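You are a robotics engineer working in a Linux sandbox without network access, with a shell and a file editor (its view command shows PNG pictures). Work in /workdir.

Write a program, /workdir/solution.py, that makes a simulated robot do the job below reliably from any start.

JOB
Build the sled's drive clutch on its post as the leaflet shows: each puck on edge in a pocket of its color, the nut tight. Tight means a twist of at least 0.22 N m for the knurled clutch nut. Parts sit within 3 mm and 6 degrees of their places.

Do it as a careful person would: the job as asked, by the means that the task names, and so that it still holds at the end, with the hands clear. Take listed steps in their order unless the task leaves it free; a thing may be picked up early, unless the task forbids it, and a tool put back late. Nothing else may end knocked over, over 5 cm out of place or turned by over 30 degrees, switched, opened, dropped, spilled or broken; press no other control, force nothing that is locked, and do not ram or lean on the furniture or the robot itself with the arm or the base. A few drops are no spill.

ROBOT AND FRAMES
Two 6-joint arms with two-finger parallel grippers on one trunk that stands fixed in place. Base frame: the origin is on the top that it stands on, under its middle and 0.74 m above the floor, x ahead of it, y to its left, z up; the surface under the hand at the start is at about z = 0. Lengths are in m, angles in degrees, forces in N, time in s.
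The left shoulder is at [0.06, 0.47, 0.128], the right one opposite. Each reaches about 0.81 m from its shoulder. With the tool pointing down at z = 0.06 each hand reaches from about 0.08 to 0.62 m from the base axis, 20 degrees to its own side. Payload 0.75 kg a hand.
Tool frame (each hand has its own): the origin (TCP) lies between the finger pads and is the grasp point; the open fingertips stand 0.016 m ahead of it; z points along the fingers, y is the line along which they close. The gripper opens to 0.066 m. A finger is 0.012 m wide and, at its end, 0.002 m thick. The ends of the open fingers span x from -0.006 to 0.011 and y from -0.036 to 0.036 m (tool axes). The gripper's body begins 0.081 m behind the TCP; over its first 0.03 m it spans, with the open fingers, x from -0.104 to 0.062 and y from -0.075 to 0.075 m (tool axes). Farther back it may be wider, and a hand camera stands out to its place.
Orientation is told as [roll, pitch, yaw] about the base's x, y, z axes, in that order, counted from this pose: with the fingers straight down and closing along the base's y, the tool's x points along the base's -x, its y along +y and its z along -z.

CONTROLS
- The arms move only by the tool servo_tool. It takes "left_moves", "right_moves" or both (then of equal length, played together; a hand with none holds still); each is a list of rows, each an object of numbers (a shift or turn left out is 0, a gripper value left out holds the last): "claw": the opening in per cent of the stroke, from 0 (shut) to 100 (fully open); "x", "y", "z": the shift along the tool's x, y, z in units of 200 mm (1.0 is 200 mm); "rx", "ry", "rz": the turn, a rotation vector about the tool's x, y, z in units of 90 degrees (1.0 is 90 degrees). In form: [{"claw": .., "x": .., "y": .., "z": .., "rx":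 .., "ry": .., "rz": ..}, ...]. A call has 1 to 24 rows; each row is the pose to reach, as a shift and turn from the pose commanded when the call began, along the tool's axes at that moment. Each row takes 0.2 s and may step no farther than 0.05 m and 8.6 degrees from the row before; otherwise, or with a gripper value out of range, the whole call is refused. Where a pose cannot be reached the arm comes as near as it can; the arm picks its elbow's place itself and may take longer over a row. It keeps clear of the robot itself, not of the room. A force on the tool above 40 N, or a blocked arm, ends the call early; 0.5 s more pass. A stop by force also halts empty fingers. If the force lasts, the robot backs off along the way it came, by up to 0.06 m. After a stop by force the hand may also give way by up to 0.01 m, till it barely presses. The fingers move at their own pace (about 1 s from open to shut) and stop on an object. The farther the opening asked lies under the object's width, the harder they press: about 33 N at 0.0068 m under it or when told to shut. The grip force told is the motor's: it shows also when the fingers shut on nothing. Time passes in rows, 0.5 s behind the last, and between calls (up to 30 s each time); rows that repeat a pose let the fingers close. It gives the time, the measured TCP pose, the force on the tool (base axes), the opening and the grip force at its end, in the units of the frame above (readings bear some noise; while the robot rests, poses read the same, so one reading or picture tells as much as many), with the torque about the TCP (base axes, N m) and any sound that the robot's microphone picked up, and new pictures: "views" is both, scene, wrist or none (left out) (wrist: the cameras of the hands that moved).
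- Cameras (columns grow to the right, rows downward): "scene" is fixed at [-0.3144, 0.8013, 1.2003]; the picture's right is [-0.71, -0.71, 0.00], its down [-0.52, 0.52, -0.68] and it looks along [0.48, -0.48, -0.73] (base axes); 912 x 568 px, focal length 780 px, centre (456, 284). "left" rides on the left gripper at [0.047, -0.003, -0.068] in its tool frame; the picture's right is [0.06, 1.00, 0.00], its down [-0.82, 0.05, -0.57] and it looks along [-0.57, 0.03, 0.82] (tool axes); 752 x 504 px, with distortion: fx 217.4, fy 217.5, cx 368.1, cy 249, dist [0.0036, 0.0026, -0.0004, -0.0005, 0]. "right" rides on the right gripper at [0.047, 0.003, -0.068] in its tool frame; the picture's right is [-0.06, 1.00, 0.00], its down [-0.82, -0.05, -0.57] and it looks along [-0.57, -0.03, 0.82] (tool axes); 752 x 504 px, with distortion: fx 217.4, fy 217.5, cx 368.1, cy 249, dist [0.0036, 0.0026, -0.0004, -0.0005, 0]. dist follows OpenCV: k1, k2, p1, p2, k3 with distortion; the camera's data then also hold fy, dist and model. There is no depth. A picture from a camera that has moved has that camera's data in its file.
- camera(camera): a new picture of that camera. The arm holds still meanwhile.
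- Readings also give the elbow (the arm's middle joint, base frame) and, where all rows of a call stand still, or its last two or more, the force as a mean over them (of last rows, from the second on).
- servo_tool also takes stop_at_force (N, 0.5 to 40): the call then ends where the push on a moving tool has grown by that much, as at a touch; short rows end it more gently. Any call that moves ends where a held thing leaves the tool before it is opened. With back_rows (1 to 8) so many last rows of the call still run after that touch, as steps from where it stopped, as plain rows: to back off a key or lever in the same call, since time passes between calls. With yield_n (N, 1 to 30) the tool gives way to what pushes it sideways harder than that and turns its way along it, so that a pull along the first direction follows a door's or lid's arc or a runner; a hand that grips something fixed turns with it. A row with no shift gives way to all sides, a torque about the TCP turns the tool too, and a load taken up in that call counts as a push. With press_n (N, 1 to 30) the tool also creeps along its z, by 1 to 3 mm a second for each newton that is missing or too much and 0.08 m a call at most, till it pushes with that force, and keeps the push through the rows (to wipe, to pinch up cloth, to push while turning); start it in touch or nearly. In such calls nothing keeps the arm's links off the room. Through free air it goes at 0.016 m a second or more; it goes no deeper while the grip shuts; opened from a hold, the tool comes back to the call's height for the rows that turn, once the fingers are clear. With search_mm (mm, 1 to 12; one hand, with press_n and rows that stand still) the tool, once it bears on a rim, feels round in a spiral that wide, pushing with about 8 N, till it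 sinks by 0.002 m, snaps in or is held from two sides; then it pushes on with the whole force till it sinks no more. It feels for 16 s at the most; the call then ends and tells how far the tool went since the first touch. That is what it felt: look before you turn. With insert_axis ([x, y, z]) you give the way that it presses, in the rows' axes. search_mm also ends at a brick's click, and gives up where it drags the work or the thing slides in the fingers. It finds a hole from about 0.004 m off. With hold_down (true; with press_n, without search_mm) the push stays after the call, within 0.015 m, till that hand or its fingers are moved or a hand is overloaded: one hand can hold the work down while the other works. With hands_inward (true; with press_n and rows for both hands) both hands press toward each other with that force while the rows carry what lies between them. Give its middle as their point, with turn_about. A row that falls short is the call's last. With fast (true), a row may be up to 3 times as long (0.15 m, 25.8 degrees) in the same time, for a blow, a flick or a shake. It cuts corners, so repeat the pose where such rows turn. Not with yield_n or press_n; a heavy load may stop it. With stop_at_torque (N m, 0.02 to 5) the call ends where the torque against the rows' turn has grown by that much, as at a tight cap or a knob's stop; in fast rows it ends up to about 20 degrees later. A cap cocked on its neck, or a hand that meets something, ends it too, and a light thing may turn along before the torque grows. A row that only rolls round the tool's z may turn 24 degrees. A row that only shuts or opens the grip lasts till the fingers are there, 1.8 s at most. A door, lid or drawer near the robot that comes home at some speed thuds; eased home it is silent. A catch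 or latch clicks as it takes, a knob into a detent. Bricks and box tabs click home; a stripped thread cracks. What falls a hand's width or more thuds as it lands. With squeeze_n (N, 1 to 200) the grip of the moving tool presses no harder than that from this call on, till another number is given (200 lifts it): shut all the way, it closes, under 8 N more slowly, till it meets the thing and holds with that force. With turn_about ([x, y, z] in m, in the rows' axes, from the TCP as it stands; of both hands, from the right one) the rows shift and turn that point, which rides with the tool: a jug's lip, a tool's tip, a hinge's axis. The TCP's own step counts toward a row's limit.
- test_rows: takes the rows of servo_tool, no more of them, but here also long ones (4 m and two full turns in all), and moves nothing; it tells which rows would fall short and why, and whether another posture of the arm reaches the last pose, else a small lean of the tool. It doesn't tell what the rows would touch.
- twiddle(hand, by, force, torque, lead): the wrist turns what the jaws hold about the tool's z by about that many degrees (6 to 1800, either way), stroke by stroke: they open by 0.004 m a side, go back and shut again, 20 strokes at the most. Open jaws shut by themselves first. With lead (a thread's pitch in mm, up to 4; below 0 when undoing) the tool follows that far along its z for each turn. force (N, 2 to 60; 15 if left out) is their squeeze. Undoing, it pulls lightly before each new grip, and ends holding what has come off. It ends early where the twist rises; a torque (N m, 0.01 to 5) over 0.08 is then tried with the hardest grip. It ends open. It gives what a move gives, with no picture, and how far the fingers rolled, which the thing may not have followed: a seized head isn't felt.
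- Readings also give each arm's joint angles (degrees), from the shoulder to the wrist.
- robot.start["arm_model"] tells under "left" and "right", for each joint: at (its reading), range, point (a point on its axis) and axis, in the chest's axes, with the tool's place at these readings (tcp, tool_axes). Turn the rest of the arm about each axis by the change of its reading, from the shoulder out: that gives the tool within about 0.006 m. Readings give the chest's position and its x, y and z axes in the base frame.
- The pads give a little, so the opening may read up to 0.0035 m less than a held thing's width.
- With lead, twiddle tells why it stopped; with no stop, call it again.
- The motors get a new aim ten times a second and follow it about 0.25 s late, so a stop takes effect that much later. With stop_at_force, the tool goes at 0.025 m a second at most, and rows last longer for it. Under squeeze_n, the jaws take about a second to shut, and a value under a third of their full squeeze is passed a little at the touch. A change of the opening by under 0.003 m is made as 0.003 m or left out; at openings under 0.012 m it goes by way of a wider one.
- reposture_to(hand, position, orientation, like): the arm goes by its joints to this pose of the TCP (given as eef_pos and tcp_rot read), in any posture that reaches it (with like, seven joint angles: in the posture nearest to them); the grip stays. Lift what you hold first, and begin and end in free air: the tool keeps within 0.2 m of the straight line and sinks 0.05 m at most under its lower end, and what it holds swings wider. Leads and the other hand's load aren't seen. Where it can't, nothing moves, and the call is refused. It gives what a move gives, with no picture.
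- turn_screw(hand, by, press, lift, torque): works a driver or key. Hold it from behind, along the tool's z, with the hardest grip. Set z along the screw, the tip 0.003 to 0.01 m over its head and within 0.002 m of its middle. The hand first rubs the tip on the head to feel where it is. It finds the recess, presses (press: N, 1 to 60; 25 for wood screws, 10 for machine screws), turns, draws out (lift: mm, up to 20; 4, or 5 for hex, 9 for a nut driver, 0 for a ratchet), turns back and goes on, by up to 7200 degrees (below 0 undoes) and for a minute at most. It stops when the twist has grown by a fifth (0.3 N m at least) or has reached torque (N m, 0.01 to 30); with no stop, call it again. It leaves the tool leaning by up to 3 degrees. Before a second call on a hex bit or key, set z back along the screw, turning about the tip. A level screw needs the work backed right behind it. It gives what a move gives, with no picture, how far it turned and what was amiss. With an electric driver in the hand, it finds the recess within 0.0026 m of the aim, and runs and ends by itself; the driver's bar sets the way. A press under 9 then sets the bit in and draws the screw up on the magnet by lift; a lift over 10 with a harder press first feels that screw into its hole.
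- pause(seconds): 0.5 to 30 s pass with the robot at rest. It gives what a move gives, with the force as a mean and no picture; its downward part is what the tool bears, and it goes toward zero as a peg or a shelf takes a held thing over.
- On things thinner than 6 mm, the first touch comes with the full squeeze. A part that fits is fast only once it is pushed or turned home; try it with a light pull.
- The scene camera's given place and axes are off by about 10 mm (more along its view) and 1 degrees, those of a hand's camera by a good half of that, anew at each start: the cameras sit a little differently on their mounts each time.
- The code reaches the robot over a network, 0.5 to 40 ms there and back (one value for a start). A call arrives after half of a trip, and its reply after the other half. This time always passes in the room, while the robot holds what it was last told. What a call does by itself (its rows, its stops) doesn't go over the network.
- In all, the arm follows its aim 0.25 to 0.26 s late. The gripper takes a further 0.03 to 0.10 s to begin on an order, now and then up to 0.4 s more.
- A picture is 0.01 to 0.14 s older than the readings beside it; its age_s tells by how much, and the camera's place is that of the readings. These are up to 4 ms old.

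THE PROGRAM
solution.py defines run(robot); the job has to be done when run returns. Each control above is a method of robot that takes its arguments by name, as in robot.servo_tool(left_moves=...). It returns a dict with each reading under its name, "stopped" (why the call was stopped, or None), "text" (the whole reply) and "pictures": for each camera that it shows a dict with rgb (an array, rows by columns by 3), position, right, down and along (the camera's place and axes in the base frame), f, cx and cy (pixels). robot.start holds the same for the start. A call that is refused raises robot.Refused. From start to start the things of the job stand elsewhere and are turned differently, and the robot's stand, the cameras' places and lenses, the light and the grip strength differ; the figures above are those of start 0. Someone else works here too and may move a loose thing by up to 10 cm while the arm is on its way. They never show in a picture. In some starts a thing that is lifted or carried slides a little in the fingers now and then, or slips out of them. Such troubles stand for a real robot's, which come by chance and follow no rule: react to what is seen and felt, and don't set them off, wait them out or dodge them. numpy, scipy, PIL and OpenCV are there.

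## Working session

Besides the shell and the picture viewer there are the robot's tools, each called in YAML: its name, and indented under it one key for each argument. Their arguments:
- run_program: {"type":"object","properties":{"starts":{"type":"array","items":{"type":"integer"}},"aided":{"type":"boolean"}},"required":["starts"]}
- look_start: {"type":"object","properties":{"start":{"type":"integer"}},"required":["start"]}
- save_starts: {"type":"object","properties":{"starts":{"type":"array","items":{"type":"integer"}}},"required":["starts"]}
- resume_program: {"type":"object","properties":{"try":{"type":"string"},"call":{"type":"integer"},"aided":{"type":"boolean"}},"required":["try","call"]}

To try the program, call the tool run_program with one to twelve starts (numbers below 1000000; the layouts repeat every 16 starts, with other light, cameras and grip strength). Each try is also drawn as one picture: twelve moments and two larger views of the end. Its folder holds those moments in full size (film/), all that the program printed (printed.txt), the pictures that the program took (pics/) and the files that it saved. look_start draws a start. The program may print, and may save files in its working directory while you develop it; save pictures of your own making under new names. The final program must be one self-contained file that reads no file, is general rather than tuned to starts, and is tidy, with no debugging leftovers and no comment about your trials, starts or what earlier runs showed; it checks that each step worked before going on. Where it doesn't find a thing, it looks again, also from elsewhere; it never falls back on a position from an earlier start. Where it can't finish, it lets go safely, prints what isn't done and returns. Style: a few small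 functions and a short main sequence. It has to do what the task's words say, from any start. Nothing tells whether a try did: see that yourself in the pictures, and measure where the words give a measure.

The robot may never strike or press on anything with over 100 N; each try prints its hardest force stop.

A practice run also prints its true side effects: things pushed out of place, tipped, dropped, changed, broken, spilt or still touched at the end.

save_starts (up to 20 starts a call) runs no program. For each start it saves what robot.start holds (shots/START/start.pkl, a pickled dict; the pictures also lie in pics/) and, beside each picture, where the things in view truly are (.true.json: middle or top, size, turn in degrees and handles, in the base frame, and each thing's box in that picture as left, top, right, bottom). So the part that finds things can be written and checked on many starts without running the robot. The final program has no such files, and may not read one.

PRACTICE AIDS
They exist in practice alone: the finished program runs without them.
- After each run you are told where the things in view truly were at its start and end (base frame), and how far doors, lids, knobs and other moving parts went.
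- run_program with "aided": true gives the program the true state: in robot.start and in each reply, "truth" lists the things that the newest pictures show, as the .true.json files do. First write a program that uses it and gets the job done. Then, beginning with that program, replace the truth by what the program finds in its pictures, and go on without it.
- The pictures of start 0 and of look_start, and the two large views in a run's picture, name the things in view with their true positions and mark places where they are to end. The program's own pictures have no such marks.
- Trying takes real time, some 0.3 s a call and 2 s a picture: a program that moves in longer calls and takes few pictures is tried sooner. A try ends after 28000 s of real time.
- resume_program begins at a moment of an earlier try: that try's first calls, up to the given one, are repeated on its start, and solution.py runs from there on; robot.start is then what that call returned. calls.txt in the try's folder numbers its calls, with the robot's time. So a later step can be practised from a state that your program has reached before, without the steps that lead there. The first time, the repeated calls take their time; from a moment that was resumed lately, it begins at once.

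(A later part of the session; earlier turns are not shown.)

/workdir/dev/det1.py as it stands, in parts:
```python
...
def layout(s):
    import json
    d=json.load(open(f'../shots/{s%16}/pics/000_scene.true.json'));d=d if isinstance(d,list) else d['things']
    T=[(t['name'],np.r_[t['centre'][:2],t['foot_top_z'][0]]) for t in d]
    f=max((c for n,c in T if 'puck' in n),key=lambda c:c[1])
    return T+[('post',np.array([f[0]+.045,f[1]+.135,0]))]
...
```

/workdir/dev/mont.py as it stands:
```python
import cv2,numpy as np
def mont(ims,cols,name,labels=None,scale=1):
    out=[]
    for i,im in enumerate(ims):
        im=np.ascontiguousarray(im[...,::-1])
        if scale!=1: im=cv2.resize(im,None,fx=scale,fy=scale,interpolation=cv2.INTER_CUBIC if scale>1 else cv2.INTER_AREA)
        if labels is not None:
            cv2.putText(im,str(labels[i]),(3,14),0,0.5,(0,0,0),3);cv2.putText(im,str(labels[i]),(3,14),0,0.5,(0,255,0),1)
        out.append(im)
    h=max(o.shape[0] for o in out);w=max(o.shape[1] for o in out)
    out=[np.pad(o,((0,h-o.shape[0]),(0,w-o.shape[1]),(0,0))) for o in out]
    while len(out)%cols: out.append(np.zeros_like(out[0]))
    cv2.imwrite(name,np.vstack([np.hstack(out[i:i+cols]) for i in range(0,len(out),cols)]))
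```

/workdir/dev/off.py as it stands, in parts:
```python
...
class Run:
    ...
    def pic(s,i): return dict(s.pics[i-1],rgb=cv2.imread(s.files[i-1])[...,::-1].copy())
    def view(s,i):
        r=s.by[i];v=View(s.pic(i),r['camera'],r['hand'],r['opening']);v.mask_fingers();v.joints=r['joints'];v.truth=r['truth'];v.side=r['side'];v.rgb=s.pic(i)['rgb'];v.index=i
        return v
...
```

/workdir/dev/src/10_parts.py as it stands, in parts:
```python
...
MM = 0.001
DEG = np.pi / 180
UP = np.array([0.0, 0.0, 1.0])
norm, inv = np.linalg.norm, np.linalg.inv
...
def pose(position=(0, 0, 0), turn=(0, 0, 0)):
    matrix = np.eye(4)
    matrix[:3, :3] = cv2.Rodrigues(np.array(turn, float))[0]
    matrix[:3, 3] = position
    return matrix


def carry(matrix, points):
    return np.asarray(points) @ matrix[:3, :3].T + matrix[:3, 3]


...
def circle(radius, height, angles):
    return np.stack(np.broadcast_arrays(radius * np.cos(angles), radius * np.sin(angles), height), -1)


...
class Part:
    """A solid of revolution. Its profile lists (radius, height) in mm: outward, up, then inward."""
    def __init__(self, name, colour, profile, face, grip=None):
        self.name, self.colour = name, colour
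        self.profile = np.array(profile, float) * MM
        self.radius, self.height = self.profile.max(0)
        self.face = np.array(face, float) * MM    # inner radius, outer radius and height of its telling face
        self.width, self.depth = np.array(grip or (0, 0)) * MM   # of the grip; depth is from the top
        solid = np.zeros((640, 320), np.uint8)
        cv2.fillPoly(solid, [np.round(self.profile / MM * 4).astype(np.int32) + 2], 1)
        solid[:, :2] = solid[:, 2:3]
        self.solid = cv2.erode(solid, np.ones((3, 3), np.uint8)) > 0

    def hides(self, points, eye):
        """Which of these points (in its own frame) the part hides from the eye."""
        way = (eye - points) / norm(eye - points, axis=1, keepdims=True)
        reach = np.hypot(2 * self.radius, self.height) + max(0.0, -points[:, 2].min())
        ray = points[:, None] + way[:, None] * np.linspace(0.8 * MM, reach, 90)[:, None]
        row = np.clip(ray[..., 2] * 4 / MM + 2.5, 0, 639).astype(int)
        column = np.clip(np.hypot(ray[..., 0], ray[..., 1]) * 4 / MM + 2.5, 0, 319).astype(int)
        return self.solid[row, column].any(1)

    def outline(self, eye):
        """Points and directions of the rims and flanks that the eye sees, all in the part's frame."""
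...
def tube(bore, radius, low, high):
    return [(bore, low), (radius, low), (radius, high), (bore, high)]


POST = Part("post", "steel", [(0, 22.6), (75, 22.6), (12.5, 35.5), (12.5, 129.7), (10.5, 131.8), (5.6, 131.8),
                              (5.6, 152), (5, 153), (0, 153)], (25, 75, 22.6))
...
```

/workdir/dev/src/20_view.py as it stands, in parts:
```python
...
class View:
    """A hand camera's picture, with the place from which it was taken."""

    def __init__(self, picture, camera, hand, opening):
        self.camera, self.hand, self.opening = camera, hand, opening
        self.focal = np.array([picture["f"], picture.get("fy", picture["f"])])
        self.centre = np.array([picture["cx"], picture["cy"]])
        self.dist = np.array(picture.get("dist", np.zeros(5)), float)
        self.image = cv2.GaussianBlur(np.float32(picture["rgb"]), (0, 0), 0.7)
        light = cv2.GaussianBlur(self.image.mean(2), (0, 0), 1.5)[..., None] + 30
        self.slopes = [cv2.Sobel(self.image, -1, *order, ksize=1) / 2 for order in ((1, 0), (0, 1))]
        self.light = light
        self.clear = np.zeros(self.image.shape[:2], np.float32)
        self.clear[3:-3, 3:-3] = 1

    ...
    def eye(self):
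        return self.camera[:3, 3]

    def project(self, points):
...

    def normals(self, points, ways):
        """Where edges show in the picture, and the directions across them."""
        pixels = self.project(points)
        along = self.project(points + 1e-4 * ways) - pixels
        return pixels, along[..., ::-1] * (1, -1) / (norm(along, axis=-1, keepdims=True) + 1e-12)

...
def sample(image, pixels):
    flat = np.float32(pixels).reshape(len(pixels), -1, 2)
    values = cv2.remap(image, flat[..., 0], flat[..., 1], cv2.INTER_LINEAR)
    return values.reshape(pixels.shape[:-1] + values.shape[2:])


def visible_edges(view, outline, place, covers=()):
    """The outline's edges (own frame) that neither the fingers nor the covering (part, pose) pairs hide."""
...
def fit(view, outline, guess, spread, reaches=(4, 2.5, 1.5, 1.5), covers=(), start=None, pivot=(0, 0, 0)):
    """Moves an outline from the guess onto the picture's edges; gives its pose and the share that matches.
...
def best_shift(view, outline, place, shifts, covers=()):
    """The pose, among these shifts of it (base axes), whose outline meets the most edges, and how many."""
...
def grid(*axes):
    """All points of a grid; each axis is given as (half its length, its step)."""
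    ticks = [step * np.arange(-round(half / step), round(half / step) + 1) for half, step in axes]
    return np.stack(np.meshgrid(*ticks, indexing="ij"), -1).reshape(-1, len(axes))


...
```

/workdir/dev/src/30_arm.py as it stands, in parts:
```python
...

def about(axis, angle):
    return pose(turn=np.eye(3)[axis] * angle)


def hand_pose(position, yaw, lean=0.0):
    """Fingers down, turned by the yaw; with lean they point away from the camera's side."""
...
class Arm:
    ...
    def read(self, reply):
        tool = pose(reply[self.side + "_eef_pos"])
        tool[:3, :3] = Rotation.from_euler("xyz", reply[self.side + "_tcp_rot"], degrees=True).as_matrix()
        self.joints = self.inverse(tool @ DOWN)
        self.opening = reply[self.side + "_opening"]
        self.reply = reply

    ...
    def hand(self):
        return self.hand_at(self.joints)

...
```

View /workdir/v/a.png

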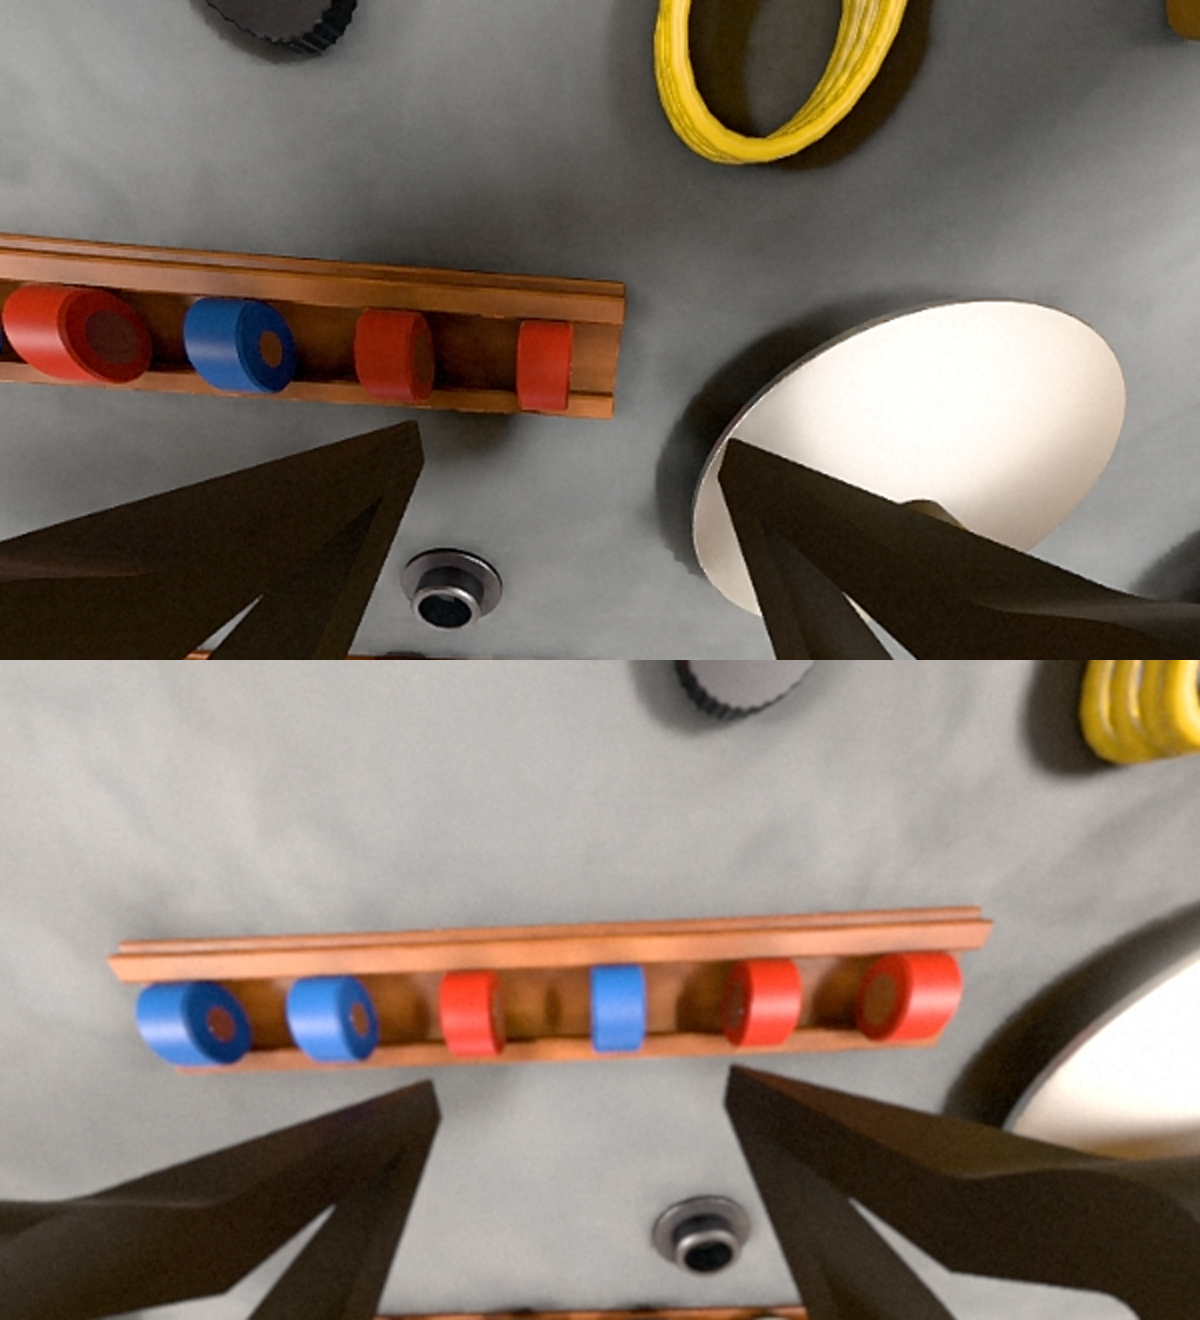

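```bash
cd /workdir/dev; cat > det2.py <<'E'
from det1 import *
import pickle
R=pickle.load(open('det1.pkl','rb'))
W=900;im=np.full((W,2*W,3),255,np.uint8)
def px(l,o=0): return (o+np.clip(450+l[...,0]*200,0,W-1)).astype(int),np.clip(450-l[...,1]*200,0,W-1).astype(int)
for s in (0,1,3,4,6,7,8,9,11,12,13,14):
    r=Run(f'/workdir/runs/011_start{s}')
    for ids in (range(1,6),range(6,11)):
        P=[cv2.GaussianBlur(r.pic(i)['rgb'],(0,0),.7)[:200] for i in ids];grey=np.median(np.concatenate(P).reshape(-1,3),0)
        print(s,grey,[int(np.median(p)) for p in P],end=' | ')
        def tint(c):
            l=np.log((c+12.)/(grey+12));return np.stack([l[...,0]-l[...,1],l[...,2]-l[...,1]],-1)
        for p in P:
            c=p.reshape(-1,3)[::3];x,y=px(tint(c));im[y,x]=c
        for q in R:
            if q['s']==s and q['i'] in ids and q['near']==q['part'] and q['m']>.4 and q['frac']>.7:
                col={'bronze bushing':(200,100,0),'yellow clutch spring':(220,220,0),'clutch cover':(0,160,0)}.get(q['part'],(0,0,0))
                x,y=px(tint(q['face'])*2,W);cv2.circle(im,(int(x),int(y)),2,col,-1)
                x,y=px(tint(q['back'])*2,W);cv2.circle(im,(int(x),int(y)),1,(255,0,255),-1)
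    print()
for o in (0,W):
  for k in range(-4,5):
    im[450+k*100,o:o+W:3]=0;im[::3,o+450+k*100]=0
cv2.imwrite('/workdir/v/a.png',im[...,::-1])
E
python3 det2.py
```

```text
0 [144. 144. 151.] [144, 148, 154, 140, 149] | 0 [108. 112. 117.] [122, 120, 120, 95, 91] | 
1 [111. 113. 115.] [120, 107, 111, 114, 115] | 1 [142. 127. 116.] [141, 138, 133, 117, 111] | 
3 [158. 161. 153.] [153, 154, 170, 148, 161] | 3 [148. 149. 137.] [152, 144, 153, 152, 130] | 
4 [133. 138. 135.] [130, 132, 146, 132, 142] | 4 [130. 128. 121.] [138, 129, 124, 131, 114] | 
6 [143. 143. 136.] [145, 141, 156, 137, 129] | 6 [169. 155. 139.] [145, 155, 171, 173, 134] | 
7 [143. 145. 141.] [131, 160, 157, 134, 143] | 7 [145. 146. 142.] [141, 150, 157, 147, 123] | 
8 [113. 120. 122.] [114, 120, 118, 105, 128] | 8 [127. 130. 131.] [129, 141, 125, 135, 121] | 
9 [147. 151. 153.] [141, 155, 157, 142, 153] | 9 [121. 126. 120.] [119, 130, 124, 124, 112] | 
11 [122. 121. 121.] [134, 116, 122, 113, 126] | 11 [135. 127. 117.] [134, 132, 132, 130, 106] | 
12 [162. 160. 156.] [153, 165, 161, 157, 161] | 12 [130. 125. 118.] [130, 127, 145, 123, 103] | 
13 [180. 182. 173.] [164, 178, 185, 176, 180] | 13 [167. 151. 128.] [152, 166, 147, 150, 124] | 
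14 [122. 127. 126.] [120, 125, 133, 115, 126] | 14 [144. 142. 136.] [138, 157, 151, 134, 127] | 
```

View /workdir/v/a.png

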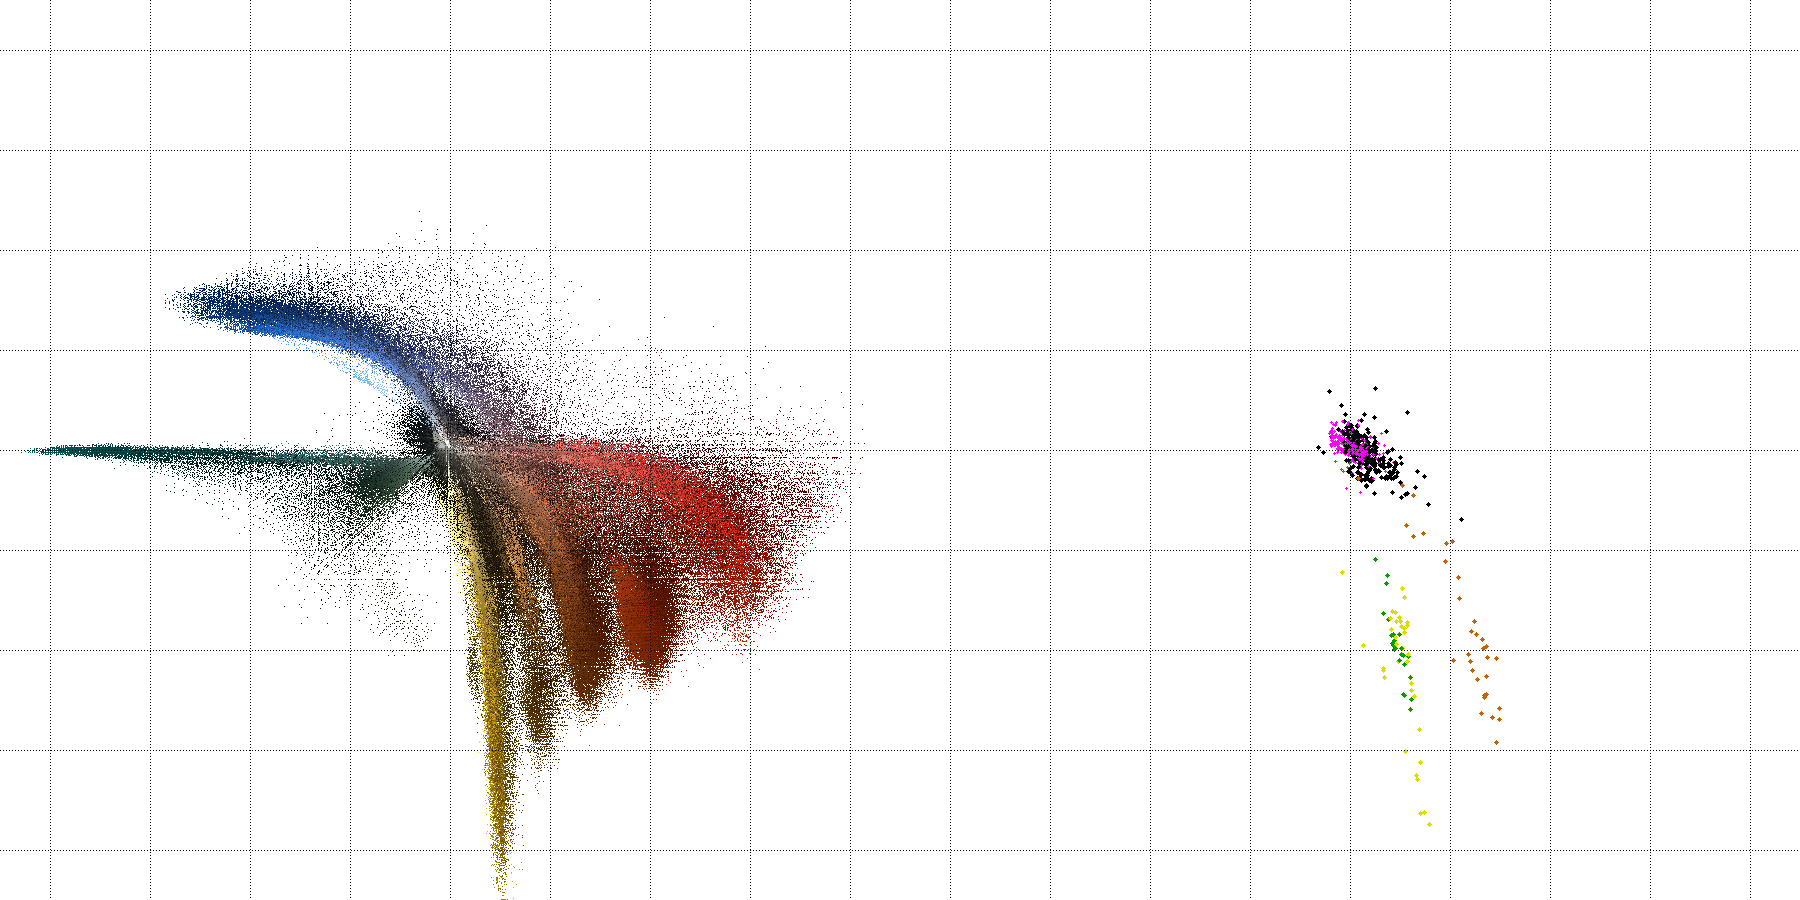

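```bash
cd /workdir/dev; python3 - <<'E'
import re
p='src/10_parts.py';s=open(p).read()
i=s.index('POST = Part(')
s=s[:i]+'''RED, BLUE, GREY, WARM, OTHER = range(5)
POST = Part("post", GREY, [(0, 22.6), (75, 22.6), (12.5, 35.5), (12.5, 129.7), (10.5, 131.8), (5.6, 131.8),
                           (5.6, 152), (5, 153), (0, 153)], (25, 75, 22.6))
BUSHING = Part("bronze bushing", WARM, [(13, 0), (18, 0), (18, 22), (13.8, 22)], (13.8, 18, 22), (36, 10))
WHITE_WASHER = Part("white thrust washer", GREY, tube(12.9, 22, 0.7, 3.3), (12.9, 22, 3.3), (44, 6))
SHEAVE = Part("sliding sheave", GREY, [(13, 0), (20, 0), (75, 12), (75, 52), (72.3, 52), (72.3, 17), (19, 17),
                                       (19, 49), (17.7, 51), (14, 51)], (72, 75, 52), (38, 18))
SEAT = Part("black spring seat", GREY, tube(20, 27, 0.7, 3.3), (20, 27, 3.3), (54, 6))
SPRING = Part("clutch spring", WARM, tube(21.5, 25.5, 1.5, 22.5), (21.5, 25.5, 22.5), (51, 11))
RED_PUCK = Part("red puck", RED, tube(0, 13.8, -7.8, 7.8), (9, 14, 8), (16, 18))
BLUE_PUCK = Part("blue puck", BLUE, tube(0, 13.8, -7.8, 7.8), (5, 14, 8), (16, 18))
COLLAR = Part("stepped collar", GREY, [(13, 0), (26, 0), (26, 3.6), (17, 3.6), (17, 17.3), (15.8, 18.5), (13, 18.5)],
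              (17, 26, 3.6), (34, 10))
COVER = Part("clutch cover", WARM, [(18, 0), (75, 0), (75, 2.4), (64.4, 4.2), (26, 4), (26, 15.5), (17.8, 15.5)],
             (26, 75, 2.4), (52, 9))
STEEL_WASHER = Part("steel washer", GREY, tube(6.8, 22, 0.7, 3.3), (6.8, 22, 3.3), (44, 6))
NUT = Part("clutch nut", GREY, tube(6.3, 18.8, 0, 16), (6.3, 18.8, 16), (38, 10))
PUCKS = (RED_PUCK, BLUE_PUCK)
RINGS = (POST, SHEAVE, COVER, BUSHING, WHITE_WASHER, SEAT, SPRING, COLLAR, STEEL_WASHER, NUT)
'''
s=s.replace('''        solid = np.zeros((640, 320), np.uint8)
        cv2.fillPoly(solid, [np.round(self.profile / MM * 4).astype(np.int32) + 2], 1)''','''        solid = np.zeros((680, 320), np.uint8)       # its cross-section, in quarters of a millimetre
        cv2.fillPoly(solid, [np.round(self.profile / MM * 4).astype(np.int32) + (2, 40)], 1)''')
s=s.replace("row = np.clip(ray[..., 2] * 4 / MM + 2.5, 0, 639)","row = np.clip(ray[..., 2] * 4 / MM + 40.5, 0, 679)")
open(p,'w').write(s)
p='src/20_view.py';s=open(p).read()
s=s.replace('''    def __init__(self, picture, camera, hand, opening):
        self.camera, self.hand, self.opening = camera, hand, opening
''','''    def __init__(self, picture, camera, hand, opening, grey=None):
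        self.camera, self.hand, self.opening, self.grey = camera, hand, opening, grey
''')
s=s.replace('''    def normals(self, points, ways):''','''    def colours(self, points):
        """At these points: the kind of colour (-1 where hidden) and whether it is as bright as paper."""
        pixels = self.project(points)
        colour = sample(self.image, pixels)
        level = np.log((colour + 12) / (self.grey + 12))
        red, blue = level[..., 0] - level[..., 1], level[..., 2] - level[..., 1]
        kind = np.select([sample(self.clear, pixels) < 0.99, (red > 0.45) & (red + 1.6 * blue > 0.2),
                          (blue > 0.25) & (blue - red > 0.6), np.hypot(red, blue) < 0.22, (blue < -0.1) & (red > -0.1)],
                         [-1, RED, BLUE, GREY, WARM], OTHER)
        return kind, (kind == GREY) & (colour.mean(-1) > 0.5 * (255 + self.grey.mean()))

    def normals(self, points, ways):''')
open(p,'w').write(s)
p='off.py';s=open(p).read()
s=s.replace("v=View(s.pic(i),r['camera'],r['hand'],r['opening'])","v=View(s.pic(i),r['camera'],r['hand'],r['opening'],s.grey(r['side']))")
s=s.replace("    def view(s,i):","""    def grey(s,side):
        if side not in s.greys: s.greys[side]=np.median([s.pic(v['index'])['rgb'][:200] for v in [v for v in s.views if v['side']==side][:5]],(0,1,2))
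        return s.greys[side]
    def view(s,i):""").replace("s.by={","s.greys={};s.by={")
open(p,'w').write(s)
E
cat > det3.py <<'E'
from off import *
from det1 import layout
from mont import mont
def cells_of(x0,x1,y0,y1,res,z=0):
    X,Y=np.meshgrid(np.arange(x1,x0,-res),np.arange(y1,y0,-res),indexing='ij');return np.stack([X,Y,0*X+z],-1)
ims=[];lab=[]
for s in (0,1,3,4,6,7,8,9,11,12,13,14):
    r=Run(f'/workdir/runs/011_start{s}');C=cells_of(0,.85,-.85,.75,.0035)
    seen=np.zeros(C.shape[:2]);pap=seen.copy();W=seen.copy();K=np.zeros(C.shape[:2]+(5,))
    for i in range(1,11):
        v=r.view(i);k,p=v.colours(C);w=(k>=0)/norm(C-v.eye,axis=-1)**4
        W+=w;pap+=w*p
        for c in range(5):K[...,c]+=w*(k==c)
    im=(K/(W[...,None]+1e-9))@np.array([(255,0,0),(0,0,255),(100,100,100),(200,150,0),(0,200,0)])+155*(pap/(W+1e-9))[...,None]
    ims.append(np.uint8(np.clip(im,0,255)));lab.append(s)
mont(ims,3,'/workdir/v/a.png',labels=lab)
E
python3 det3.py
```

```text
(no output)
```

View /workdir/v/a.png

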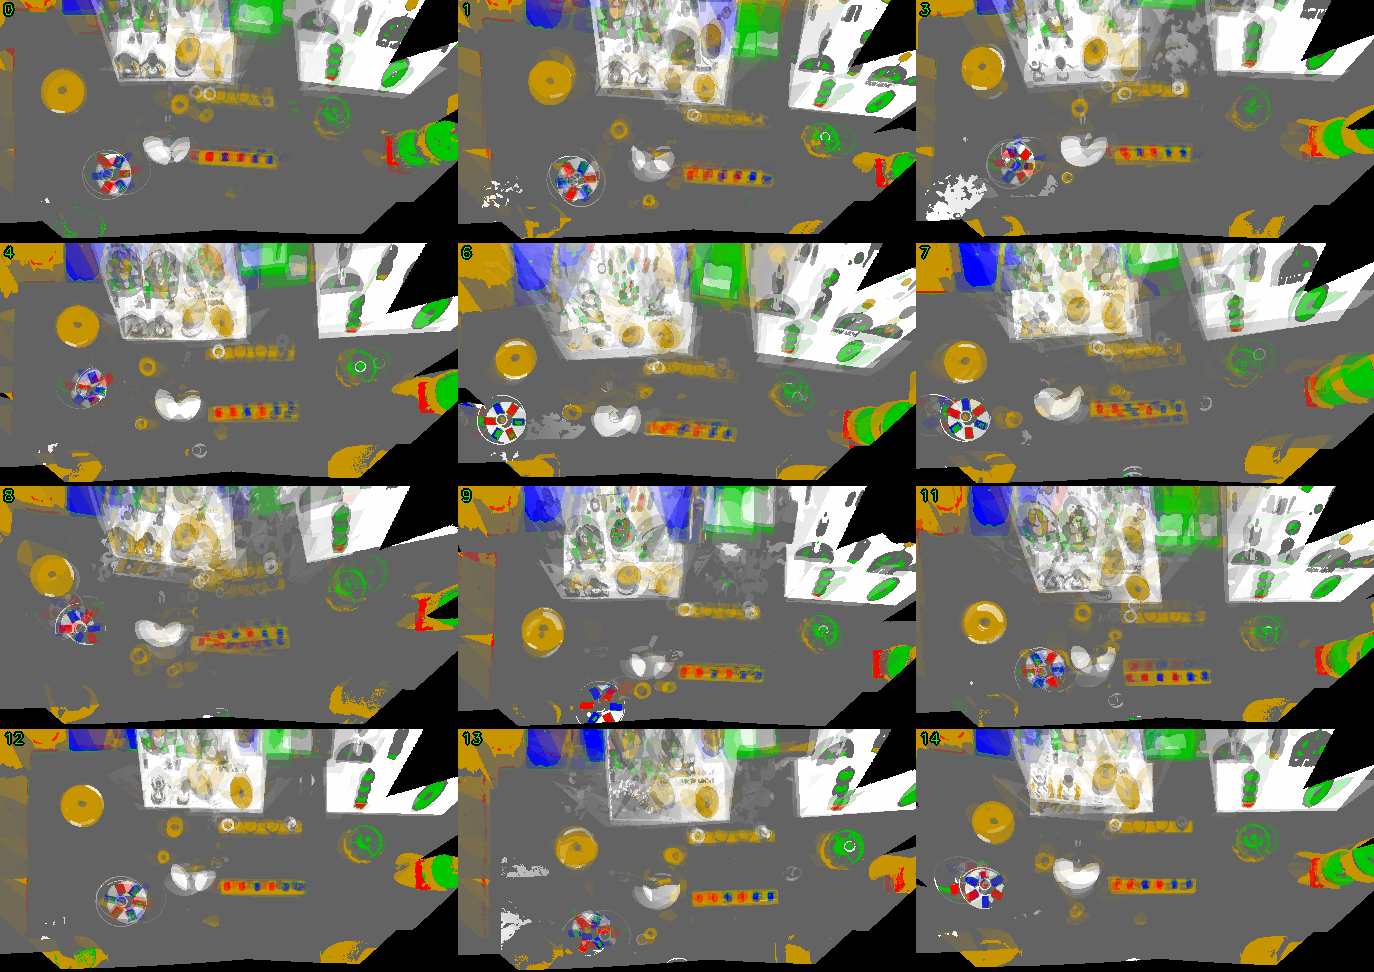

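```bash
cd /workdir/dev; cat > src/25_find.py <<'E'


# ---------------------------------------------------------------- finding things

RAIL_TOP, PUCK_AXIS = 14 * MM, 19 * MM       # heights at which the thin rings and the pucks are laid out
TURNS = np.linspace(0, 2 * np.pi, 36, endpoint=False)


class Thing:
    """A part and where it is."""

    def __init__(self, part, place, match=0.0):
        self.part, self.place, self.match = part, place, match

    @property
    def spot(self):
        return self.place[:3, 3] * (1, 1, 0)

    @property
    def top(self):
        return max(carry(self.place, circle(r, h, TURNS))[:, 2].max() for r, h in self.part.profile)

    def overlaps(self, other):
        return norm(self.spot - other.spot) < 0.75 * (self.part.radius + other.part.radius)


def cells_around(middle, half, step):
    ticks = np.arange(-half, half, step)
    return np.stack(np.broadcast_arrays(middle[0] + ticks[:, None], middle[1] + ticks, middle[2]), -1)


def peaks(cells, score, least, count):
    found = (score == cv2.dilate(score, np.ones((11, 11)))) & (score > least)
    return cells[found][np.argsort(-score[found])[:count]]


def ring_guesses(view, part, middle):
    """Poses at which the picture, seen from above, has rims like those of the part's face."""
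    step, height = part.radius / 12, RAIL_TOP * (part.height < 5 * MM)
    cells = cells_around(middle + UP * (height + part.face[2]), 0.34, step)
    pixels = view.project(cells)
    image = cv2.GaussianBlur(sample(view.image, pixels), (0, 0), 0.7)
    slope = np.gradient(image, axis=0) + 1j * np.gradient(image, axis=1)
    clear = cv2.erode(np.uint8(sample(view.clear, pixels) > 0.99), np.ones((3, 3)))
    edges = clear * (slope ** 2).sum(2) / ((abs(slope) ** 2).sum(2) + (0.06 * (image.mean(2) + 30)) ** 2)
    x, y = np.mgrid[-15:16, -15:16]
    rims = sum(np.exp(-(np.hypot(x, y) - r / step) ** 2 / 1.5) for r in part.face[:2])
    rims = rims / rims.sum() * np.exp(2j * np.arctan2(y, x))
    score = cv2.filter2D(edges.real.copy(), -1, rims.real) + cv2.filter2D(edges.imag.copy(), -1, rims.imag)
    return [pose(cell - UP * part.face[2]) for cell in peaks(cells, score, 0.2, 5)]


def puck_guesses(view, part, middle):
    """Poses for the patches of a puck's colour: on edge, turned in several ways, or flat."""
    cells = cells_around(middle + UP * PUCK_AXIS, 0.34, 3 * MM)
    share = cv2.GaussianBlur(np.float32(view.colours(cells)[0] == part.colour), (0, 0), 3)
    shifts, guesses = grid((12 * MM, 1.5 * MM), (12 * MM, 1.5 * MM), (0, 1)), []
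    for cell in peaks(cells, share, 0.35, 9):
        ways = [about(2, yaw * DEG) @ about(0, np.pi / 2) for yaw in range(0, 180, 30)] + [pose(-UP * 11 * MM)]
        guesses.append(max((best_shift(view, part.outline, pose(cell) @ way, shifts) for way in ways),
                           key=lambda tried: tried[1])[0])
    return guesses


def is_plausible(view, thing):
    """Whether it is mostly in view, has its colour, and has the table around it and not a leaflet."""
    part, place = thing.part, thing.place
    shown = len(visible_edges(view, part.outline, place)[0]) / len(part.outline(carry(inv(place), view.eye))[0])
    face = view.colours(carry(place, circle(part.face[:2].mean(), part.face[2], TURNS)))[0]
    around, paper = view.colours(thing.spot + circle(part.radius + np.array([[0.012], [0.02], [0.03]]), 0, TURNS))
    seen = max(1, np.sum(around >= 0))
    return (thing.match > 0.36 and shown > 0.55 and 0 < place[0, 3] < 0.78
            and (part in PUCKS or np.sum(face == part.colour) > 0.4 * np.sum(face >= 0))
            and np.sum(around == GREY) > 0.15 * seen and np.sum(paper) < 0.5 * seen)


def find_parts(view):
    """All parts that a view shows. Where several would fit one spot, the best fit counts."""
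    middle, found = (view.eye - 0.08 * view.hand[:3, 0]) * (1, 1, 0), []
    for part in RINGS + PUCKS:
        for guess in (puck_guesses if part in PUCKS else ring_guesses)(view, part, middle):
            spread = [0.01] * 3 + [5 * DEG] * 3 if part in PUCKS else [0.02, 0.02, 0.008] + [2 * DEG] * 3
            reaches = (6, 4, 2.5, 1.5, 1.5) if part.radius > 0.05 else (3, 2, 1.5, 1.5)
            found.append(Thing(part, *fit(view, part.outline, guess, spread, reaches)))
    return without_rivals([thing for thing in found if is_plausible(view, thing)])


def without_rivals(things):
    kept = []
    for thing in sorted(things, key=lambda thing: (thing.part.radius > 0.05, thing.match), reverse=True):
        if not any(thing.overlaps(other) for other in kept):
            kept.append(thing)
    return kept
E
python3 - <<'E'
p='/workdir/dev/src/30_arm.py';s=open(p).read()
s=s.replace('''def about(axis, angle):
    return pose(turn=np.eye(3)[axis] * angle)


''','')
open(p,'w').write(s)
p='/workdir/dev/src/10_parts.py';s=open(p).read()
s=s.replace('''def carry(''','''def about(axis, angle):
    return pose(turn=np.eye(3)[axis] * angle)


def carry(''')
open(p,'w').write(s)
E
cat > det4.py <<'E'
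from off import *
from det1 import layout
import time
al={'yellow clutch spring':'clutch spring','stepped steel collar':'stepped collar','steel clutch washer':'steel washer','knurled clutch nut':'clutch nut','red clutch puck':'red puck','blue clutch puck':'blue puck'}
def lay(s): return [(al.get(n,n),c) for n,c in layout(s)]
if __name__=='__main__':
  out={}
  for s in (0,1,3,4,6,7,8,9,11,12,13,14):
    r=Run(f'/workdir/runs/011_start{s}');T=lay(s);t0=time.time();cnt=[0]*len(T);bad=[];out[s]={}
    for i in range(1,11):
        v=r.view(i);F=find_parts(v);out[s][i]=[(t.part.name,t.place,t.match) for t in F]
        for t in F:
            c=[(norm((c-t.spot)[:2]),k) for k,(n,c) in enumerate(T) if n==t.part.name]
            d,k=min(c)
            if d<.05: cnt[k]+=1
            else: bad.append((i,t.part.name,(t.spot[:2]*1000).round().tolist(),round(t.match,2)))
    print(s,round(time.time()-t0),' '.join('%s:%d'%(n.split()[0][:3]+n.split()[-1][:2],c) for (n,_),c in zip(T,cnt)));print('    bad',bad)
  pickle.dump(out,open('det4.pkl','wb'))
E
python3 det4.py
```

```text
0 10 brobu:3 whiwa:5 slish:1 blase:2 blase:4 clusp:4 redpu:2 blupu:3 redpu:2 blupu:5 redpu:4 blupu:3 steco:4 cluco:3 stewa:4 clunu:4 pospo:1
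    bad [(1, 'white thrust washer', [459.0, -415.0], 0.72), (2, 'white thrust washer', [434.0, -427.0], 0.41), (4, 'clutch nut', [466.0, -188.0], 0.65), (4, 'steel washer', [482.0, -56.0], 0.49), (4, 'red puck', [524.0, -416.0], 0.45), (5, 'white thrust washer', [467.0, -423.0], 0.77), (5, 'red puck', [569.0, -417.0], 0.47), (6, 'red puck', [253.0, 281.0], 0.51), (9, 'red puck', [245.0, 316.0], 0.54), (9, 'steel washer', [631.0, 305.0], 0.53), (9, 'red puck', [273.0, 368.0], 0.45), (9, 'red puck', [197.0, 360.0], 0.41), (10, 'red puck', [238.0, 305.0], 0.59), (10, 'blue puck', [205.0, 328.0], 0.54), (10, 'blue puck', [231.0, 401.0], 0.52), (10, 'white thrust washer', [253.0, 365.0], 0.46), (10, 'red puck', [196.0, 362.0], 0.4)]
1 10 brobu:2 whiwa:5 slish:0 blase:4 blase:2 clusp:5 redpu:3 blupu:5 redpu:7 blupu:2 redpu:3 blupu:3 steco:1 cluco:2 stewa:3 clunu:3 pospo:0
    bad [(1, 'clutch nut', [368.0, -520.0], 0.37), (2, 'steel washer', [686.0, -19.0], 0.46), (3, 'white thrust washer', [426.0, -225.0], 0.51), (3, 'clutch spring', [556.0, 7.0], 0.41), (3, 'white thrust washer', [645.0, -45.0], 0.38), (4, 'steel washer', [437.0, -325.0], 0.79), (4, 'clutch nut', [409.0, -312.0], 0.68), (4, 'clutch nut', [414.0, -108.0], 0.5), (4, 'black spring seat', [409.0, -246.0], 0.46), (4, 'steel washer', [417.0, -177.0], 0.44), (6, 'blue puck', [207.0, 386.0], 0.55), (6, 'red puck', [162.0, 373.0], 0.49), (6, 'white thrust washer', [210.0, 323.0], 0.39), (6, 'red puck', [214.0, 286.0], 0.39), (6, 'red puck', [239.0, 379.0], 0.38), (6, 'blue puck', [247.0, 328.0], 0.37), (9, 'blue puck', [222.0, 369.0], 0.56), (9, 'red puck', [227.0, 283.0], 0.52), (9, 'red puck', [260.0, 358.0], 0.4), (9, 'blue puck', [175.0, 294.0], 0.39), (10, 'blue puck', [185.0, 295.0], 0.56), (10, 'white thrust washer',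 [235.0, 332.0], 0.48), (10, 'red puck', [182.0, 334.0], 0.46), (10, 'red puck', [223.0, 267.0], 0.41), (10, 'blue puck', [218.0, 363.0], 0.38)]
3 9 brobu:2 whiwa:4 slish:0 blase:2 blase:3 clusp:3 redpu:2 blupu:3 redpu:2 blupu:4 redpu:4 blupu:3 steco:3 cluco:2 stewa:3 clunu:3 pospo:2
    bad [(1, 'white thrust washer', [479.0, -422.0], 0.7), (1, 'red puck', [609.0, -416.0], 0.43), (2, 'white thrust washer', [473.0, -448.0], 0.62), (4, 'steel washer', [458.0, -264.0], 0.49), (5, 'white thrust washer', [493.0, -433.0], 0.81), (5, 'black spring seat', [626.0, -418.0], 0.41), (6, 'blue puck', [266.0, 407.0], 0.56), (6, 'blue puck', [290.0, 330.0], 0.54), (6, 'blue puck', [340.0, 405.0], 0.48), (6, 'red puck', [312.0, 441.0], 0.38), (6, 'red puck', [248.0, 359.0], 0.36), (8, 'steel washer', [364.0, 153.0], 0.47), (8, 'blue puck', [324.0, 400.0], 0.38), (9, 'blue puck', [264.0, 343.0], 0.53), (9, 'stepped collar', [231.0, 218.0], 0.44), (9, 'red puck', [312.0, 357.0], 0.4), (9, 'blue puck', [308.0, 403.0], 0.39), (9, 'red puck', [276.0, 444.0], 0.36), (9, 'blue puck', [236.0, 408.0], 0.36), (10, 'white thrust washer', [496.0, -27.0], 0.57), (10, 'red puck', [233.0, 379.0], 0.49), (10, 'blue puck', [241.0, 428.0], 0.45)]
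4 10 brobu:2 whiwa:5 slish:2 blase:4 blase:3 clusp:4 redpu:3 blupu:5 redpu:5 blupu:3 redpu:5 blupu:3 steco:2 cluco:2 stewa:5 clunu:1 pospo:2
    bad [(1, 'white thrust washer', [411.0, -499.0], 0.67), (1, 'white thrust washer', [451.0, -174.0], 0.37), (4, 'steel washer', [476.0, -85.0], 0.48), (7, 'red puck', [344.0, 472.0], 0.62), (7, 'red puck', [370.0, 384.0], 0.59), (8, 'blue puck', [310.0, 434.0], 0.73), (8, 'blue puck', [333.0, 401.0], 0.47), (8, 'red puck', [351.0, 497.0], 0.45), (9, 'red puck', [359.0, 502.0], 0.48), (9, 'clutch spring', [596.0, 87.0], 0.43)]
6 10 brobu:3 whiwa:3 slish:0 blase:2 blase:4 clusp:1 redpu:5 blupu:5 redpu:3 blupu:6 redpu:5 blupu:3 steco:1 cluco:2 stewa:4 clunu:3 pospo:1
    bad [(2, 'blue puck', [689.0, -54.0], 0.48), (2, 'blue puck', [742.0, -26.0], 0.42), (2, 'white thrust washer', [538.0, -460.0], 0.39), (3, 'white thrust washer', [320.0, -464.0], 0.52), (4, 'clutch nut', [365.0, -195.0], 0.53), (4, 'clutch nut', [401.0, -127.0], 0.46), (5, 'white thrust washer', [351.0, -419.0], 0.7), (5, 'red puck', [184.0, -597.0], 0.38), (6, 'red puck', [181.0, 555.0], 0.71), (6, 'blue puck', [265.0, 597.0], 0.63), (6, 'red puck', [259.0, 550.0], 0.57), (6, 'red puck', [221.0, 628.0], 0.53), (6, 'white thrust washer', [229.0, 596.0], 0.41), (6, 'blue puck', [188.0, 603.0], 0.38), (8, 'white thrust washer', [356.0, 230.0], 0.57), (8, 'clutch nut', [626.0, 278.0], 0.43), (10, 'clutch nut', [347.0, 250.0], 0.55), (10, 'clutch nut', [376.0, 93.0], 0.47)]
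7 10 brobu:4 whiwa:4 slish:1 blase:3 blase:4 clusp:3 redpu:4 blupu:4 redpu:3 blupu:4 redpu:3 blupu:5 steco:3 cluco:2 stewa:4 clunu:5 pospo:1
    bad [(1, 'white thrust washer', [419.0, -394.0], 0.73), (1, 'clutch nut', [431.0, -172.0], 0.6), (1, 'white thrust washer', [417.0, -55.0], 0.5), (1, 'white thrust washer', [439.0, -99.0], 0.44), (1, 'red puck', [548.0, -381.0], 0.41), (1, 'black spring seat', [589.0, -591.0], 0.38), (2, 'white thrust washer', [446.0, -420.0], 0.61), (2, 'clutch nut', [439.0, 51.0], 0.47), (2, 'blue puck', [706.0, -12.0], 0.39), (4, 'black spring seat', [486.0, -341.0], 0.44), (5, 'white thrust washer', [429.0, -381.0], 0.78), (5, 'red puck', [226.0, 3.0], 0.59), (5, 'red puck', [284.0, -622.0], 0.55), (5, 'red puck', [539.0, -364.0], 0.49), (7, 'clutch nut', [530.0, 354.0], 0.36), (8, 'clutch nut', [471.0, -71.0], 0.53)]
8 10 brobu:4 whiwa:4 slish:1 blase:2 blase:2 clusp:3 redpu:1 blupu:4 redpu:3 blupu:4 redpu:6 blupu:6 steco:0 cluco:2 stewa:4 clunu:2 pospo:1
    bad [(1, 'white thrust washer', [487.0, -456.0], 0.71), (1, 'red puck', [615.0, -439.0], 0.44), (1, 'white thrust washer', [479.0, -101.0], 0.44), (1, 'clutch nut', [474.0, -29.0], 0.43), (1, 'white thrust washer', [482.0, -165.0], 0.43), (2, 'steel washer', [421.0, -12.0], 0.47), (3, 'bronze bushing', [247.0, 170.0], 0.37), (5, 'white thrust washer', [505.0, -455.0], 0.76), (5, 'red puck', [296.0, -167.0], 0.54), (5, 'white thrust washer', [383.0, -53.0], 0.44), (5, 'red puck', [632.0, -443.0], 0.37), (6, 'red puck', [405.0, 425.0], 0.56), (7, 'blue puck', [387.0, 499.0], 0.66), (7, 'blue puck', [347.0, 435.0], 0.58), (7, 'black spring seat', [351.0, 474.0], 0.45), (7, 'red puck', [389.0, 448.0], 0.42), (7, 'clutch nut', [594.0, 289.0], 0.41), (8, 'white thrust washer', [497.0, -14.0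], 0.53), (8, 'blue puck', [392.0, 462.0], 0.49), (8, 'blue puck', [444.0, 530.0], 0.48), (8, 'white thrust washer', [491.0, -85.0], 0.48), (8, 'black spring seat', [409.0, 64.0], 0.4), (8, 'clutch spring', [649.0, 126.0], 0.37), (8, 'red puck', [438.0, 470.0], 0.37), (8, 'blue puck', [357.0, 544.0], 0.37), (8, 'white thrust washer', [397.0, 522.0], 0.36), (9, 'white thrust washer', [411.0, 497.0], 0.52), (9, 'blue puck', [394.0, 434.0], 0.48), (9, 'blue puck', [369.0, 517.0], 0.43), (9, 'clutch nut', [508.0, 53.0], 0.43), (9, 'red puck', [365.0, 457.0], 0.43)]
9 10 brobu:2 whiwa:5 slish:1 blase:4 blase:3 clusp:2 redpu:5 blupu:4 redpu:5 blupu:3 redpu:3 blupu:3 steco:1 cluco:3 stewa:4 clunu:2 pospo:2
    bad [(5, 'white thrust washer', [354.0, -534.0], 0.62), (6, 'red puck', [105.0, 258.0], 0.65), (6, 'red puck', [138.0, 181.0], 0.4), (7, 'clutch nut', [349.0, 452.0], 0.45), (7, 'red puck', [741.0, 594.0], 0.38), (8, 'black spring seat', [653.0, 301.0], 0.73), (9, 'clutch spring', [528.0, 175.0], 0.4), (9, 'white thrust washer', [631.0, 71.0], 0.38)]
11 10 brobu:2 whiwa:2 slish:2 blase:4 blase:5 clusp:5 redpu:3 blupu:4 redpu:4 blupu:2 redpu:5 blupu:3 steco:2 cluco:4 stewa:4 clunu:3 pospo:1
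    bad [(2, 'bronze bushing', [367.0, 158.0], 0.44), (4, 'clutch nut', [379.0, -81.0], 0.41), (5, 'white thrust washer', [352.0, -469.0], 0.79), (6, 'blue puck', [215.0, 223.0], 0.56), (8, 'black spring seat', [674.0, 185.0], 0.72), (9, 'red puck', [204.0, 338.0], 0.66), (9, 'blue puck', [209.0, 250.0], 0.65), (9, 'blue puck', [239.0, 318.0], 0.52), (9, 'red puck', [171.0, 263.0], 0.48), (9, 'red puck', [248.0, 274.0], 0.47), (9, 'stepped collar', [201.0, 306.0], 0.36)]
12 9 brobu:4 whiwa:5 slish:1 blase:4 blase:5 clusp:4 redpu:4 blupu:5 redpu:4 blupu:3 redpu:3 blupu:3 steco:0 cluco:2 stewa:5 clunu:5 pospo:0
    bad [(1, 'white thrust washer', [464.0, -536.0], 0.62), (1, 'clutch nut', [690.0, -323.0], 0.39), (3, 'clutch nut', [482.0, -257.0], 0.53), (4, 'clutch nut', [466.0, -265.0], 0.56), (4, 'steel washer', [489.0, -129.0], 0.44), (5, 'red puck', [572.0, -502.0], 0.38), (9, 'red puck', [236.0, 258.0], 0.52), (9, 'blue puck', [251.0, 347.0], 0.46), (9, 'red puck', [288.0, 326.0], 0.41), (10, 'blue puck', [208.0, 293.0], 0.61), (10, 'red puck', [229.0, 253.0], 0.49), (10, 'red puck', [212.0, 327.0], 0.46), (10, 'blue puck', [294.0, 271.0], 0.41)]
13 9 brobu:1 whiwa:5 slish:2 blase:4 blase:5 clusp:2 redpu:5 blupu:3 redpu:5 blupu:3 redpu:3 blupu:2 steco:1 cluco:3 stewa:4 clunu:4 pospo:1
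    bad [(1, 'white thrust washer', [432.0, -599.0], 0.56), (3, 'black spring seat', [342.0, -388.0], 0.38), (6, 'red puck', [138.0, 198.0], 0.41), (7, 'steel washer', [715.0, 578.0], 0.37), (8, 'steel washer', [582.0, 166.0], 0.54), (9, 'blue puck', [180.0, 264.0], 0.47), (9, 'white thrust washer', [583.0, 81.0], 0.4)]
14 9 brobu:3 whiwa:4 slish:1 blase:4 blase:5 clusp:3 redpu:2 blupu:4 redpu:3 blupu:4 redpu:4 blupu:3 steco:2 cluco:2 stewa:4 clunu:3 pospo:2
    bad [(1, 'white thrust washer', [463.0, -430.0], 0.72), (2, 'white thrust washer', [468.0, -466.0], 0.64), (4, 'clutch nut', [484.0, -179.0], 0.66), (4, 'white thrust washer', [499.0, -38.0], 0.46), (5, 'white thrust washer', [474.0, -426.0], 0.77), (8, 'steel washer', [506.0, 288.0], 0.49), (8, 'red puck', [349.0, 539.0], 0.42), (9, 'steel washer', [509.0, 283.0], 0.54), (9, 'red puck', [307.0, 516.0], 0.43), (9, 'blue puck', [338.0, 500.0], 0.42), (9, 'blue puck', [277.0, 522.0], 0.39)]
```

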